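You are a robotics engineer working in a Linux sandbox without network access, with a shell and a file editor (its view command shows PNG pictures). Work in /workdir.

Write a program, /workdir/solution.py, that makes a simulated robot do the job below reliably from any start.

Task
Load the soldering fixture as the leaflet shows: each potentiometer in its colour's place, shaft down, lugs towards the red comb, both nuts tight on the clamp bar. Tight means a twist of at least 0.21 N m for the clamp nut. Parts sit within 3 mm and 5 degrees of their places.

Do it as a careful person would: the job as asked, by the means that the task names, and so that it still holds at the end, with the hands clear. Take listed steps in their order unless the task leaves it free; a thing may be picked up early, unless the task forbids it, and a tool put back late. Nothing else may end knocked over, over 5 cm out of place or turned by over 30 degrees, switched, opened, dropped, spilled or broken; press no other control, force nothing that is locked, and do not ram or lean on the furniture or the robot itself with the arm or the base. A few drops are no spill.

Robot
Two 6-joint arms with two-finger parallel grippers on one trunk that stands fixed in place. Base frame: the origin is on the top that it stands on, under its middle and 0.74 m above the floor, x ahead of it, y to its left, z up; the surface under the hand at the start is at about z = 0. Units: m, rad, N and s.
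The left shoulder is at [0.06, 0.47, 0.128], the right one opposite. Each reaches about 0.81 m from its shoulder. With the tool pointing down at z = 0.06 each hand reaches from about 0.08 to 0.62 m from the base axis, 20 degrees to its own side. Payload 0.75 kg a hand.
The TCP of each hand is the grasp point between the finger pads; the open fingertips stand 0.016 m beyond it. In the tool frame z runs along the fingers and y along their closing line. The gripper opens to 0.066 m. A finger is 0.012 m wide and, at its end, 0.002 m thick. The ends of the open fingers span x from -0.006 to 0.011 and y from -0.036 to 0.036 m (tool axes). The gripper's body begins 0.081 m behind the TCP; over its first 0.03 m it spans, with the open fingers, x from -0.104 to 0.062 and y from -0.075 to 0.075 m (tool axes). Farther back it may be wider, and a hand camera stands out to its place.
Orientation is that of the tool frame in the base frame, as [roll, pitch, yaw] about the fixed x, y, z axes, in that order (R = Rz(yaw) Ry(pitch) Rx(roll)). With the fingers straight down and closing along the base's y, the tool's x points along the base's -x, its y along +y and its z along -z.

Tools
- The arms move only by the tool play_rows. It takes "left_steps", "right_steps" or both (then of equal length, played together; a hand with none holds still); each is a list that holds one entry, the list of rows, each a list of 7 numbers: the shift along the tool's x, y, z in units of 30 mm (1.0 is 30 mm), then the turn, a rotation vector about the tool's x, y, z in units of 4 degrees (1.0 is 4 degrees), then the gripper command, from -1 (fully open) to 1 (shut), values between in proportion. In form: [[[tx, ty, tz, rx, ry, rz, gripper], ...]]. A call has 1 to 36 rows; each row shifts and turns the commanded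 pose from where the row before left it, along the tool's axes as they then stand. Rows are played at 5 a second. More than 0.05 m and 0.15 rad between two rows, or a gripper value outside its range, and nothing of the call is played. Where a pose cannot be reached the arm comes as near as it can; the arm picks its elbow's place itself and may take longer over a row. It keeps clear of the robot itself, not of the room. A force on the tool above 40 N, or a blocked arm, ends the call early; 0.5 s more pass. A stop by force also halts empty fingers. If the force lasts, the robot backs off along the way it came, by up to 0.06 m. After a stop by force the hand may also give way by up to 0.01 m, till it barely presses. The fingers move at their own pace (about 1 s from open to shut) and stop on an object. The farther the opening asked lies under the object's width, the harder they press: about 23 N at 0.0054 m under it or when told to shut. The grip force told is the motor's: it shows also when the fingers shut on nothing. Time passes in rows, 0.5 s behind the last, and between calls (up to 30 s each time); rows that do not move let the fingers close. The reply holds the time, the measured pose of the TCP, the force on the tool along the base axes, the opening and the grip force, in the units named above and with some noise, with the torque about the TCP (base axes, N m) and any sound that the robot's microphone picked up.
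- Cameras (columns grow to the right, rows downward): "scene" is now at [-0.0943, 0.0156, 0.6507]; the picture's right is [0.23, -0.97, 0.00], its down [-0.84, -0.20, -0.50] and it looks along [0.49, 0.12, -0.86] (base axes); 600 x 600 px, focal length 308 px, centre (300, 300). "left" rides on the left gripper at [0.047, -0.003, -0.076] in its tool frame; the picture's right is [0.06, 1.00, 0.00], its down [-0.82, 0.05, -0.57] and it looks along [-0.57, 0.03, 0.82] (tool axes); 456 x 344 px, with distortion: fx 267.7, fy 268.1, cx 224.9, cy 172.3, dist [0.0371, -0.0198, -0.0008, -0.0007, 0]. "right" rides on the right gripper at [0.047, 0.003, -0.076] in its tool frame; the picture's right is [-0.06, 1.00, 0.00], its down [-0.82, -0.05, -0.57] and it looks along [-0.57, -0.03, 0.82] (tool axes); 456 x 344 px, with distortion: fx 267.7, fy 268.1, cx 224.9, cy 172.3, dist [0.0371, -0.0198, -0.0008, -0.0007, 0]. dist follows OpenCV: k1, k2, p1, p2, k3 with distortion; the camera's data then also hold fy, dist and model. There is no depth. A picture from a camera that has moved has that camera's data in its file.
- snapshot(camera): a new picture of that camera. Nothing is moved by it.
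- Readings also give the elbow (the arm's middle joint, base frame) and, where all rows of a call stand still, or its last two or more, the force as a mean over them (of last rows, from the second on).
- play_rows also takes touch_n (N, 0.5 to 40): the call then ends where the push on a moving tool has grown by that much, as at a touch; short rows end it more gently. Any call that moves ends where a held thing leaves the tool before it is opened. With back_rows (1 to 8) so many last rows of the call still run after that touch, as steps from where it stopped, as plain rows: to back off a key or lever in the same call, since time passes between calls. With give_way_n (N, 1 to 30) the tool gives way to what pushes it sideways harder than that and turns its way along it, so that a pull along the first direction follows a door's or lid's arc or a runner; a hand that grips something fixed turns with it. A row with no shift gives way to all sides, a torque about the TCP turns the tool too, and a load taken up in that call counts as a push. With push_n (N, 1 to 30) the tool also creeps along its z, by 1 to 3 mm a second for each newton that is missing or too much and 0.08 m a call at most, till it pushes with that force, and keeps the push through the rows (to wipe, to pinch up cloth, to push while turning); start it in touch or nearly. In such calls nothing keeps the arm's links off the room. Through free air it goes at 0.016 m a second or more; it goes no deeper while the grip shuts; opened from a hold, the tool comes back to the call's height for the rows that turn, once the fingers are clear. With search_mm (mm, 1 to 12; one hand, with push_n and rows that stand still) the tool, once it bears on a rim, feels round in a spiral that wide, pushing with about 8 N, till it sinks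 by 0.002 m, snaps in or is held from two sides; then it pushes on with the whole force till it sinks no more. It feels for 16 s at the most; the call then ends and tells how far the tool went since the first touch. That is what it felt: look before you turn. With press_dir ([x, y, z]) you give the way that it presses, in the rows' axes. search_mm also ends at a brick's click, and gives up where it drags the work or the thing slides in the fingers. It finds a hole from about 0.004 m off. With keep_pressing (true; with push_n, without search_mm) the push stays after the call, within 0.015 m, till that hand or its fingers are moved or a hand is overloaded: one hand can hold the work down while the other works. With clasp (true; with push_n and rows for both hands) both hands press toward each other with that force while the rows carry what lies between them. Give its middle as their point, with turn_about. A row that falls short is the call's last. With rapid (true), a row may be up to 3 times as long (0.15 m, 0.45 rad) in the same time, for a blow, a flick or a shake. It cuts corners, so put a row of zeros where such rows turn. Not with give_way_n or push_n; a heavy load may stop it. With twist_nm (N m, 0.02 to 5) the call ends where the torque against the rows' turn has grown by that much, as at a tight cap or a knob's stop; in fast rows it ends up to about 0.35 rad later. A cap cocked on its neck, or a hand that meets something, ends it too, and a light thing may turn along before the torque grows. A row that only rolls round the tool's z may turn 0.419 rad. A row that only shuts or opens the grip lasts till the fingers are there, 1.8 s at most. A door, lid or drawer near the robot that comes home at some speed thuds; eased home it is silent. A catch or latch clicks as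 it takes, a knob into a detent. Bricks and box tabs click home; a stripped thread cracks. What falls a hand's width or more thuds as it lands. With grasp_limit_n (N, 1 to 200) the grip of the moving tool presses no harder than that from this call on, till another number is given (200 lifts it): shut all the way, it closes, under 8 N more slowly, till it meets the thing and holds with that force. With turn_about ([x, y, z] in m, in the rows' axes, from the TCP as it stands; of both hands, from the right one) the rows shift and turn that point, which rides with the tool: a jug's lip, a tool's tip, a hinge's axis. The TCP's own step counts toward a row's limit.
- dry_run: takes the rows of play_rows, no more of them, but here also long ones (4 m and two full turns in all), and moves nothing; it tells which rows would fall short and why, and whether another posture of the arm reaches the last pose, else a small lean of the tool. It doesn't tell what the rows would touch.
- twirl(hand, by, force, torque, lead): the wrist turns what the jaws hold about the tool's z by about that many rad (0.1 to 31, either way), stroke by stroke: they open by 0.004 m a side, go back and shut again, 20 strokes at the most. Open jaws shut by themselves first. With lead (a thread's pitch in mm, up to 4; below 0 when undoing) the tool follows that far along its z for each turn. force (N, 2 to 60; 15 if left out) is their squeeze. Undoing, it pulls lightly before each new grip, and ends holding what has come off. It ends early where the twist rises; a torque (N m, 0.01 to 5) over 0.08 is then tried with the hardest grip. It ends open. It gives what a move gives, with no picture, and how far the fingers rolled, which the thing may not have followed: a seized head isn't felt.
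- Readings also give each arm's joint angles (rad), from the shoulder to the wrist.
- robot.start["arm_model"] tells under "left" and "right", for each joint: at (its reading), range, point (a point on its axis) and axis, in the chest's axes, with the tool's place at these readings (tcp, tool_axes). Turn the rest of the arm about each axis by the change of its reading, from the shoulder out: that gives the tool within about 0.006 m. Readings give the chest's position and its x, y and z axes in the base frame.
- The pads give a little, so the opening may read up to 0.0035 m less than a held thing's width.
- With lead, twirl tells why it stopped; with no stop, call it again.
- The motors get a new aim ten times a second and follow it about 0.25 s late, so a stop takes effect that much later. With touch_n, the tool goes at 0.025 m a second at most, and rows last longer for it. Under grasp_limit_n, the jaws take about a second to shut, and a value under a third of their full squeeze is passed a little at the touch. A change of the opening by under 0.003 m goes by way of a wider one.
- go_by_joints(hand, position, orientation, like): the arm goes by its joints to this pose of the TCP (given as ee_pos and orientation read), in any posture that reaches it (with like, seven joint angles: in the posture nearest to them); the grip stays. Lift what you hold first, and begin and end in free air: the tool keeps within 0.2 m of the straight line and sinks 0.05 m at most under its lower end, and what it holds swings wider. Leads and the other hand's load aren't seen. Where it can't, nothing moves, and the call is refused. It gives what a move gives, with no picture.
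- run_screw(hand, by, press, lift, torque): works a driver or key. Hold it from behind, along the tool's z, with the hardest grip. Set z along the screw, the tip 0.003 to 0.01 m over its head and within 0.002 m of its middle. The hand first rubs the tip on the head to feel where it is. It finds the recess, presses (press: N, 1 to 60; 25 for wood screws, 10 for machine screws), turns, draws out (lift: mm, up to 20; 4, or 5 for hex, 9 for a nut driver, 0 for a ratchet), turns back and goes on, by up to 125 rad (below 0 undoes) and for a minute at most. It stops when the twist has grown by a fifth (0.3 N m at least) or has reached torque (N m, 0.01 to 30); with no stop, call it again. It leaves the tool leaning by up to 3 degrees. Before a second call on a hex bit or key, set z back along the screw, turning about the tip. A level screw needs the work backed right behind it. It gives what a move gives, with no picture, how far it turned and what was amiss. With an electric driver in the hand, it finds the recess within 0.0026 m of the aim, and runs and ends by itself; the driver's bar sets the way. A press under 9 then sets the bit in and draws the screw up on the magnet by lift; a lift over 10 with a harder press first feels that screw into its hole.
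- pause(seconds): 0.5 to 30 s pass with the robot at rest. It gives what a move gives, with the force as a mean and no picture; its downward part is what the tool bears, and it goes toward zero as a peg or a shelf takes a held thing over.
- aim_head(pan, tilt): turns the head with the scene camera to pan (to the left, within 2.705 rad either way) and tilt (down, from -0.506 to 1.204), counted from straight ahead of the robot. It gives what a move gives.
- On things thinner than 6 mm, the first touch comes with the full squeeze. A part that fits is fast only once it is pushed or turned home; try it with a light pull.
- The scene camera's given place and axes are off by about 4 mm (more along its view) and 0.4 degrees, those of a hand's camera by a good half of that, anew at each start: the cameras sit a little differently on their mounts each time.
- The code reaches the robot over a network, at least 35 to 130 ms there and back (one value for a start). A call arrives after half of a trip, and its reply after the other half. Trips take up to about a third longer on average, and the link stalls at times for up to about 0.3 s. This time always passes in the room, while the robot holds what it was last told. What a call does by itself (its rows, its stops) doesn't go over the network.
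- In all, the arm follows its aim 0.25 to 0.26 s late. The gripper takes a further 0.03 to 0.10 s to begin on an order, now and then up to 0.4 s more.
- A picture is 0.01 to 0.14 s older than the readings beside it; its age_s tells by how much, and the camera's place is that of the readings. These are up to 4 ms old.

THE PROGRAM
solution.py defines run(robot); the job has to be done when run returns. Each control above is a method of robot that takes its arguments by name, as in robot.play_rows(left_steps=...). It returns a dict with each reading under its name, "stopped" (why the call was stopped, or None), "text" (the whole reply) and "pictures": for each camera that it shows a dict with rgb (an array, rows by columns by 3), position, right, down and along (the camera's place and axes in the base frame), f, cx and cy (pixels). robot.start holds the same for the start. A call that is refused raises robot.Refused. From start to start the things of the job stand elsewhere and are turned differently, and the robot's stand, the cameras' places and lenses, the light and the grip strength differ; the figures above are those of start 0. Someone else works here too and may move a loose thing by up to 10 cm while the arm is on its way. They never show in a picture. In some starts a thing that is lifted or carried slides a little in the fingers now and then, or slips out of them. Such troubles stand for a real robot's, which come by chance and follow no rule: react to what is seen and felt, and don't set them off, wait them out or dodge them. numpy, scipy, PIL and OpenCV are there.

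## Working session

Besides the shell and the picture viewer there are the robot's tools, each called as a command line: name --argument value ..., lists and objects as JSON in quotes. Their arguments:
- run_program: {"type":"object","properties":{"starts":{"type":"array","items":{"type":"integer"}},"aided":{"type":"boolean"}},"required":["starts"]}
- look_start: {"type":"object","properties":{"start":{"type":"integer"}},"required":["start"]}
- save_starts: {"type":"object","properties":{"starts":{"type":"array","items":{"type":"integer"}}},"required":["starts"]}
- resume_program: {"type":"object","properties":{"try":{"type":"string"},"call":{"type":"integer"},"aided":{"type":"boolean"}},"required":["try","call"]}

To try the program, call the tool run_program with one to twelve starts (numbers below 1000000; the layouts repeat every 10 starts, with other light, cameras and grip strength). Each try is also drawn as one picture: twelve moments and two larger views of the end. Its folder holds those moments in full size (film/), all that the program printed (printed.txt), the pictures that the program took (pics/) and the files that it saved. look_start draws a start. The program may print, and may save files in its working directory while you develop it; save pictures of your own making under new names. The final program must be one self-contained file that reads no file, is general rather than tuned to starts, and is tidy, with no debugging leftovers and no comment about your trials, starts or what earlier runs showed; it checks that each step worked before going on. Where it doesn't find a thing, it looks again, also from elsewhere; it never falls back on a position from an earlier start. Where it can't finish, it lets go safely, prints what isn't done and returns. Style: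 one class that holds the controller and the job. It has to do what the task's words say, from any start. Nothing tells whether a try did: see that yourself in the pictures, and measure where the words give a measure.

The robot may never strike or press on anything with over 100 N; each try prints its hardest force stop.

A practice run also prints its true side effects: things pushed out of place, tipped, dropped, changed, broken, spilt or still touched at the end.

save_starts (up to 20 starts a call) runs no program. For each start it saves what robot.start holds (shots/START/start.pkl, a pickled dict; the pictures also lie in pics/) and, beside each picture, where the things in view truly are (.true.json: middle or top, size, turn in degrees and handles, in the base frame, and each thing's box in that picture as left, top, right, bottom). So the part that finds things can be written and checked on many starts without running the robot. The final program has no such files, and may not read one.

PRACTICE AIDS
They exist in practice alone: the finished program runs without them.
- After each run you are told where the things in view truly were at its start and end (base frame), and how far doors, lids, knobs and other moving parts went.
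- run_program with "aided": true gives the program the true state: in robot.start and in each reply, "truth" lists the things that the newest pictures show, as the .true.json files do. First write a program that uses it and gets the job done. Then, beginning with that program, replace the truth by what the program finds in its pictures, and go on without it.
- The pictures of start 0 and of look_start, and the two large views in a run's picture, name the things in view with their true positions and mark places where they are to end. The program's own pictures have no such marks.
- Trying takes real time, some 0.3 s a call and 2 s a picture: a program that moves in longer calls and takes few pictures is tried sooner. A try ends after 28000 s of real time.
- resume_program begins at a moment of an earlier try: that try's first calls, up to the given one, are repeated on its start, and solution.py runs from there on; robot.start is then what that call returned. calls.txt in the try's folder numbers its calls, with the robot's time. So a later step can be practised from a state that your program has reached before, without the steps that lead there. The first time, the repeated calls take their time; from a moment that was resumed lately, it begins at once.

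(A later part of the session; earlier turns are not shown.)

View /workdir/tmp.jpg

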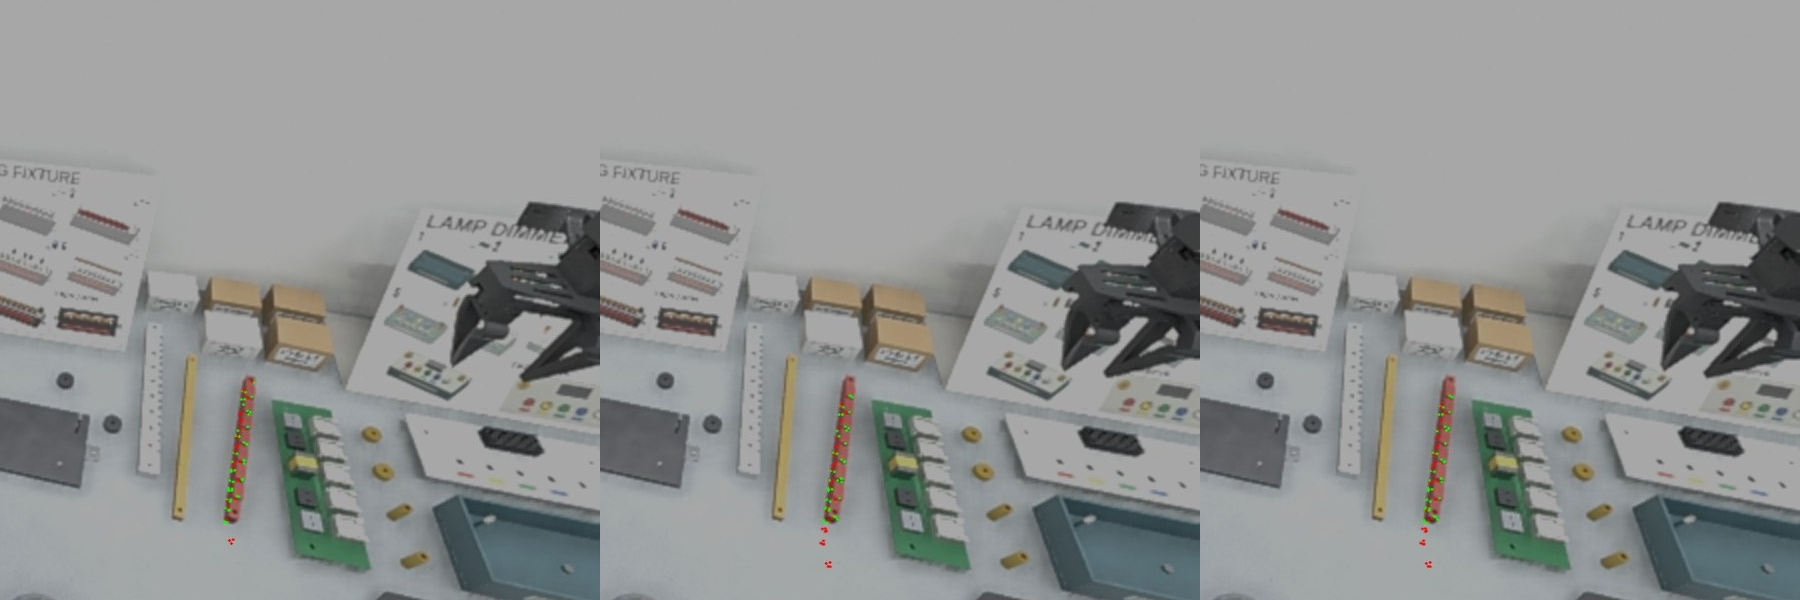

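```bash
cd /workdir && wc -l src/*.py && cat src/00_head.py src/10_shapes.py
```

```text
   116 src/00_head.py
   193 src/10_shapes.py
   445 src/20_class.py
   235 src/25_find.py
   142 src/30_motion.py
   113 src/35_plan.py
   108 src/40_look.py
   379 src/50_handle.py
   194 src/60_job.py
  1925 total
"""Load the soldering fixture: nest bar, comb, eight potentiometers, clamp bar and two nuts.

The arms' readings are too coarse for these fits, so one Kalman state holds the arms' calibration,
the cameras' mounts and the pose of every part, and each picture refines it by matching the parts'
outlines. The joints are driven against their friction to the angles that this state asks for.
"""
from collections import Counter
from functools import lru_cache
from itertools import islice, product
from types import SimpleNamespace

import cv2
import numpy as np
from scipy.sparse.csgraph import dijkstra
from scipy.spatial import ConvexHull
from scipy.spatial.transform import Rotation

MM = 0.001
DEG = np.pi / 180
SIDE = {"left": 1, "right": -1}
UPPER_ARM, ELBOW_OFFSET, FOREARM, WRIST_TO_TCP = 0.3, 0.05955, 0.3, 0.1997
FULL_OPENING = 0.066
GAMMA = 1.6  # an edge lies true in about linear light, where the cameras blur it
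LIFTING_REACH, LOWERING_REACH = 0.51, 0.56  # from the shoulder, with the heavy nest bar

# Fixture frame, in mm: origin on the table midway between the studs, x along the bars, -y to the comb.
PLATE_TOP, STUD_X, STUD_TOP = 12, 142, 67
PIN_X, PIN_Y, PIN_TOP = 124, -65.4, 24
NEST_TOP, SHAFT, POT_TOP, CLAMP_TOP = 22, 20, 32, 14
BODY = np.array([0, 0, 26 * MM])  # the middle of a potentiometer's body, from the end of its shaft
PLACES_X = (np.arange(8) - 3.5) * 31
PLACE_COLOURS = ("green", "green", "blue", "green", "blue", "blue", "green", "blue")
BENCH_X, BENCH_Y = (-460, 450), (-400, 290)
COLOURS = ("green", "blue")
BARS = ("nest", "comb", "clamp")
ENDS = (-1, 1)
WIDTH = {"nest": 28, "comb": 14, "clamp": 14, "nut": 29.4, "green": 16, "blue": 16}
KNURL, PITCH = 0.6 * MM, 1 * MM


def frame(position=(0, 0, 0), turn=(0, 0, 0)):
    pose = np.eye(4)
    pose[:3, :3] = cv2.Rodrigues(np.asarray(turn, float))[0]
    pose[:3, 3] = position
    return pose


def shift(x=0.0, y=0.0, z=0.0):
    return frame((x, y, z))


def spin(x=0.0, y=0.0, z=0.0):
    return frame(turn=(x, y, z))


def inverse(pose):
    back = np.eye(4)
    back[:3, :3] = pose[:3, :3].T
    back[:3, 3] = -pose[:3, 3] @ pose[:3, :3]
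    return back


def apply(pose, points):
    return np.asarray(points) @ pose[:3, :3].T + pose[:3, 3]


def turn_of(pose):
    return Rotation.from_matrix(pose[:3, :3]).as_rotvec()


def yaw_of(pose):
    return np.arctan2(pose[1, 0] - pose[0, 1], pose[0, 0] + pose[1, 1])


def lean_of(pose):
    """How far a tool pose is from pointing straight down."""
    return np.arccos(np.clip(-pose[2, 2], -1, 1))


def twist_of(pose):
    return np.r_[pose[:3, 3], turn_of(pose)]


def in_units(spread):
    """Three lengths in mm and three angles in degrees, in m and rad."""
    return np.multiply(spread, [MM] * 3 + [DEG] * 3)


def ramp(rows):
    """Shares of a move, row by row, with a gentle start and end."""
    count = np.arange(int(np.ceil(rows)) + (2 if rows > 1 else 0) or 1)
    steps = np.minimum(np.minimum(count, count[::-1]) + 1, 3)
    return np.cumsum(steps) / steps.sum()


def wrap(angle):
    return (angle + np.pi) % (2 * np.pi) - np.pi


def unit(vectors):
    return vectors / np.maximum(np.linalg.norm(vectors, axis=-1, keepdims=True), 1e-12)


def adjoint(pose):
    """Maps a small shift and turn in the pose's own axes to a twist about the outer origin."""
    matrix = np.zeros((6, 6))
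    matrix[:3, :3] = matrix[3:, 3:] = pose[:3, :3]
    matrix[:3, 3:] = np.cross(pose[:3, 3], pose[:3, :3].T).T
    return matrix


def tool_down(position, heading, lean=0.0):
    """Tool pose with the camera looking towards `heading` and the fingers leaning that way."""
    return frame(position, (0, 0, heading)) @ spin(y=np.pi - lean)


def box(x, y, z, bevel=0.0):
    """Corner points of a box given by its three spans, its edges rounded by `bevel`."""
    corners = np.array([(a, b, c) for a in x for b in y for c in z], float)
    if not bevel:
        return corners
    outward = np.sign(corners - corners.mean(axis=0))
    arcs = unit(np.array([(a, b, c) for a in (0, 1) for b in (0, 1) for c in (0, 1)][1:], float))
    return (corners[:, None] + bevel * outward[:, None] * (arcs - 1)).reshape(-1, 3)


def cylinder(x, y, z, diameter):
    angles = np.arange(24) * np.pi / 12
    return np.array([(x + diameter / 2 * np.cos(a), y + diameter / 2 * np.sin(a), h) for a in angles for h in z])


def disc(x, y, z, diameter):
    return cylinder(x, y, (z - 0.01, z + 0.01), diameter)


def bulk(boxes, spacing=4):
    """A body for clearance checks: its boxes (given as low and high corner in mm) and points along their edges."""
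    boxes = np.array(boxes, float)
    cloud = [np.roll((value, a, b), axis) for low, high in boxes for axis in range(3)
             for value in np.linspace(low[axis], high[axis], int((high - low)[axis] / spacing) + 2)
             for a in (low[axis - 2], high[axis - 2]) for b in (low[axis - 1], high[axis - 1])]
    return SimpleNamespace(boxes=boxes * MM, cloud=np.unique(cloud, axis=0) * MM)


def shape(solids, marks=(), unseen=(), above=-np.inf, spacing=4):
    """A part's bulk with samples of its edges. Solids and marks are (points in mm, tone) and convex."""
    samples, tones, owners = [], [], []
    for index, (points, tone) in enumerate([*solids, *marks]):
        hull = ConvexHull(points)
        normals = hull.equations[:, :3]
        for face, (corners, neighbours) in enumerate(zip(hull.simplices, hull.neighbors)):
            for opposite, other in enumerate(neighbours):
                a, b = points[np.delete(corners, opposite)] * MM
                if other > face and normals[face] @ normals[other] < 0.9999 and max(a[2], b[2]) > above:
                    count = int(np.ceil(np.linalg.norm(b - a) / MM))
                    samples += [(a + (b - a) * (k + 0.5) / count, (b - a) / count, normals[face], normals[other])
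                                for k in range(count)]
                    tones += [tone] * count
                    owners += [index if index < len(solids) else -1] * count
    model = bulk([(p.min(axis=0), p.max(axis=0)) for p in [points for points, _ in solids] + list(unseen)], spacing)
    model.at, model.along, model.face_a, model.face_b = np.array(samples).transpose(1, 0, 2)
    model.tone, model.owner, model.rank = np.array(tones), np.array(owners), np.arange(len(tones)) * 0.618034 % 1
    return model


def part_shapes():
    posts = [x + s * 8.8 for x in PLACES_X for s in ENDS]
    shapes = {
        "plate": shape([(box((-160, 160), (-87.5, 36.5), (0, PLATE_TOP)), "dark")],
                       unseen=[cylinder(s * STUD_X, 0, (PLATE_TOP, STUD_TOP), 6) for s in ENDS]
                       + [cylinder(s * PIN_X, PIN_Y, (PLATE_TOP, PIN_TOP), 6) for s in ENDS]
                       + [box((-182, 182), (-37.5, -13.5), (0, 6))]),
        "nest": shape([], [(disc(x, 0, NEST_TOP, 7.2), "dark") for x in PLACES_X[:-1]]
                      + [(disc(s * STUD_X, 0, NEST_TOP, 6.4), "dark") for s in ENDS]
                      + [(box((x - 1.5, x + 1.5), (-13.5, -9.5), (NEST_TOP, 25)), "dark") for x in posts],
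                      unseen=[box((-153, 153), (-14, 14), (0, NEST_TOP))]),
        "comb": shape([(box((-133, 133), (-7, 7), (0, 22)), "red")]
                      + [(box((x - 12.5, x + 12.5), (-7, 7), (20, 28), 1), "red") for x in PLACES_X[1:] - 15.5],
                      [(disc(s * PIN_X, 0, 22, 6.6), "dark") for s in ENDS], spacing=6),
        "clamp": shape([(box((-153, 153), (-7, 7), (0, CLAMP_TOP)), "orange")],
                       [(disc(s * STUD_X, 0, CLAMP_TOP, 6.7), "dark") for s in ENDS]),
        "nut": shape([(cylinder(0, 0, (3.5, 15), 29.4), "dark")], [(disc(0, 0, 15, 6.4), "dark")],
                     unseen=[cylinder(0, 0, (0, 3.5), 16)]),
        "rack": shape([(box((-52, 52), (-100, 100), (0, 24)), "wood")]),
        "leaflet": shape([(box((-213, 213), (0, 3), (0, 302)), "pale")], spacing=12),
    }
    for colour in COLOURS:
        shapes[colour] = shape([(box((-8, 8), (-8, 8), (SHAFT, POT_TOP), 1.5), colour)],
                               [(disc(0, 0, POT_TOP, 10), "not " + colour)],
                               unseen=[cylinder(0, 0, (0, SHAFT), 6), box((-6.5, 6.5), (-20, -8), (20, 21.5))])
    for s in ENDS:
        corners = [(2.6 + x * (5.2 + 0.2 * up), s * y, 16 - up)
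                   for x in ENDS for up in (0, 36) for y in (0.04 * up, 0.5 + 0.44 * up)]
        shapes[f"finger{s}"] = shape([(np.array(corners), "dark")], above=0)
    return shapes


@lru_cache
def gripper_bulk(opening):
    """The fingers, rails, camera, bracket and wrist in the tool frame, for an opening in mm."""
    steps = (0, 4, 9, 14, 21, 30, 41, 54, 70, 97)
    fingers = [np.sort([(-2.8 - 0.2 * up, s * opening / 2, 16 - up),
                        (8 + 0.2 * up, s * (opening / 2 + min(1.5 + 0.43 * up, 34)), 16 - start)], axis=0)
               for s in ENDS for start, up in zip(steps, steps[1:])]
    return bulk(fingers + [((-32, -75, -108), (32, 75, -79)), ((25, -28, -115), (65, 28, -62)),
                           ((-106, -32, -170), (0, 32, -79)), ((-45, -45, -240), (45, 45, -105))], 400)


@lru_cache
def grasps(kind):
    """Ways to hold a part: the tool's pose in the part's frame, the point pinched, the width there, and a cost."""
    leans = (0, 10, -10, 20, -20, 30, -30, 40, -40)
    ways, holds = product((0, 180), leans), [(11 if kind == "clamp" else 13, 9, 0)]
    if kind == "nut":
        ways, holds = product(range(0, 360, 30), leans), [(12, 9, 0)]
    if kind in COLOURS:
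        ways = [*product(range(0, 360, 90), (*range(-170, 190, 10), -45, 45)), *product(range(45, 360, 90), leans)]
        holds = [(27.5, 11.5, 0), (28, 14, 1), (24, 14, 1.2)]
    found = []
    for (heading, lean), (height, depth, cost) in product(ways, holds):
        pinch = tool_down((0, 0, height * MM), heading * DEG, lean * DEG)
        pose = pinch @ shift(0 if kind == "nut" else -2.6 * MM, 0, -depth * MM)
        cornerwise = kind in COLOURS and heading % 90 > 0
        if kind in COLOURS and heading % 180 != 90:
            if apply(pose, box((-2.8, 8), (0, 0), (-20, 16)) * MM)[:, 2].min() < 22.5 * MM:
                continue
            cost += 0.7 + 4 * cornerwise
        found.append(SimpleNamespace(pose=pose, pinch=pinch, cornerwise=cornerwise, cost=cost))
    return found


def pot_rests():
    """The turns in which a potentiometer stays on a level surface; in the last it barely does."""
    return [spin(y=s * np.pi / 2) for s in ENDS] + [spin(x=tilt * DEG) for tilt in (0, 50, -90, 180, 130)]


def pot_surface():
    """Points on a potentiometer with their normals, areas and looks: body, disc, lug board, shaft or lug."""
    grid = np.arange(-7, 8, 2)
    patches = []
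    for s, a, b in product(ENDS, grid, grid):
        patches.append(((a, b, 26 + 6 * s), (0, 0, s), 4, 0 if np.hypot(a, b) > 4 + s else 2 - s))
        if abs(b) < 6:
            patches += [((8 * s, a, 26 + b), (s, 0, 0), 4, 0), ((a, 8 * s, 26 + b), (0, s, 0), 4, 0)]
    for s, x, y in product(ENDS, (-5, -2.5, 0, 2.5, 5), (-9.1, -10.7, -12.5, -14.5, -16.3, -19.5)):
        on_board = y > -13 and (x % 5 or y != -10.7)
        if on_board or x % 5 == 0:
            patches.append(((x, y, 20.7 + 0.7 * s), (0, 0, s), 5, 2 if on_board else 4))
    for angle, z in product(np.arange(8) * np.pi / 4, range(1, SHAFT, 2)):
        patches.append(((3 * np.cos(angle), 3 * np.sin(angle), z), (np.cos(angle), np.sin(angle), 0), 4.7, 3))
    points, normals, areas, looks = map(np.array, zip(*patches))
    return SimpleNamespace(points=points * MM - BODY, normals=normals, areas=areas * MM ** 2, looks=looks)


def tone_of(rgb, tone):
    """A value that is about one higher on a surface of this tone than beside it."""
    red, green, blue = rgb[..., 0], rgb[..., 1], rgb[..., 2]
    if tone.startswith("not "):
        return -tone_of(rgb, tone[4:])
    if tone == "blue":
        return 2 * (blue - red) / (blue + red + 20)
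    if tone == "green":
        return 3.5 * (2 * green - red - blue) / (2 * green + red + blue + 40)
    if tone == "red":
        return 2 * (red - green) / (red + green + 20)
    if tone == "orange":
        return 1.8 * (red - blue) / (red + blue + 20)
    if tone == "wood":
        return 3 * (red - blue) / (red + blue + 20)
    if tone == "pale":
        return np.log(red + 8)
    return -1.6 * np.log((red + green + blue) / 3 + 8)


def crossings(starts, ends, boxes):
    """Where each line, counted from 0 at its start to 1 at its end, enters each box."""
    step = (ends - starts)[:, None]
    step = np.where(np.abs(step) < 1e-9, 1e-9, step)
    low, high = (boxes[:, 0] - starts) / step, (boxes[:, 1] - starts) / step
    enter, leave = np.minimum(low, high).max(axis=2), np.maximum(low, high).min(axis=2)
    return np.where((enter < leave) & (leave > 0), enter, np.inf)


def least_distance(points, boxes):
    """Between points and boxes that are given along matching axes; below zero inside."""
    outside = np.maximum(boxes[..., 0, :] - points, points - boxes[..., 1, :])
    deepest = outside.max(axis=-1)
    return np.where(deepest > 0, np.linalg.norm(np.maximum(outside, 0), axis=-1), deepest)


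def merged(bodies):
    """Many (pose, bulk) as one cloud and one list of boxes, for `distance`."""
    return SimpleNamespace(cloud=np.vstack([apply(pose, body.cloud) for pose, body in bodies]),
                           to_local=np.array([inverse(pose)[:3] for pose, body in bodies for _ in body.boxes]),
                           boxes=np.vstack([body.boxes for _, body in bodies]))


def distance(pose, body, others, limit=0.03):
    """The gap between a bulk at a pose and merged bodies, up to a limit."""
    low, high = body.boxes[:, 0].min(axis=0), body.boxes[:, 1].max(axis=0)
    points = apply(inverse(pose), others.cloud)
    points = points[np.all((points > low - limit) & (points < high + limit), axis=1)]
    centre = others.to_local @ pose @ np.r_[(low + high) / 2, 1]
    near = least_distance(centre, others.boxes) < np.linalg.norm(high - low) / 2 + limit
    relative = others.to_local[near] @ pose
    own = body.cloud @ relative[:, :, :3].transpose(0, 2, 1) + relative[:, None, :, 3]
    return min(least_distance(points[:, None], body.boxes).min(initial=limit),
               least_distance(own, others.boxes[near, None]).min(initial=limit))
```

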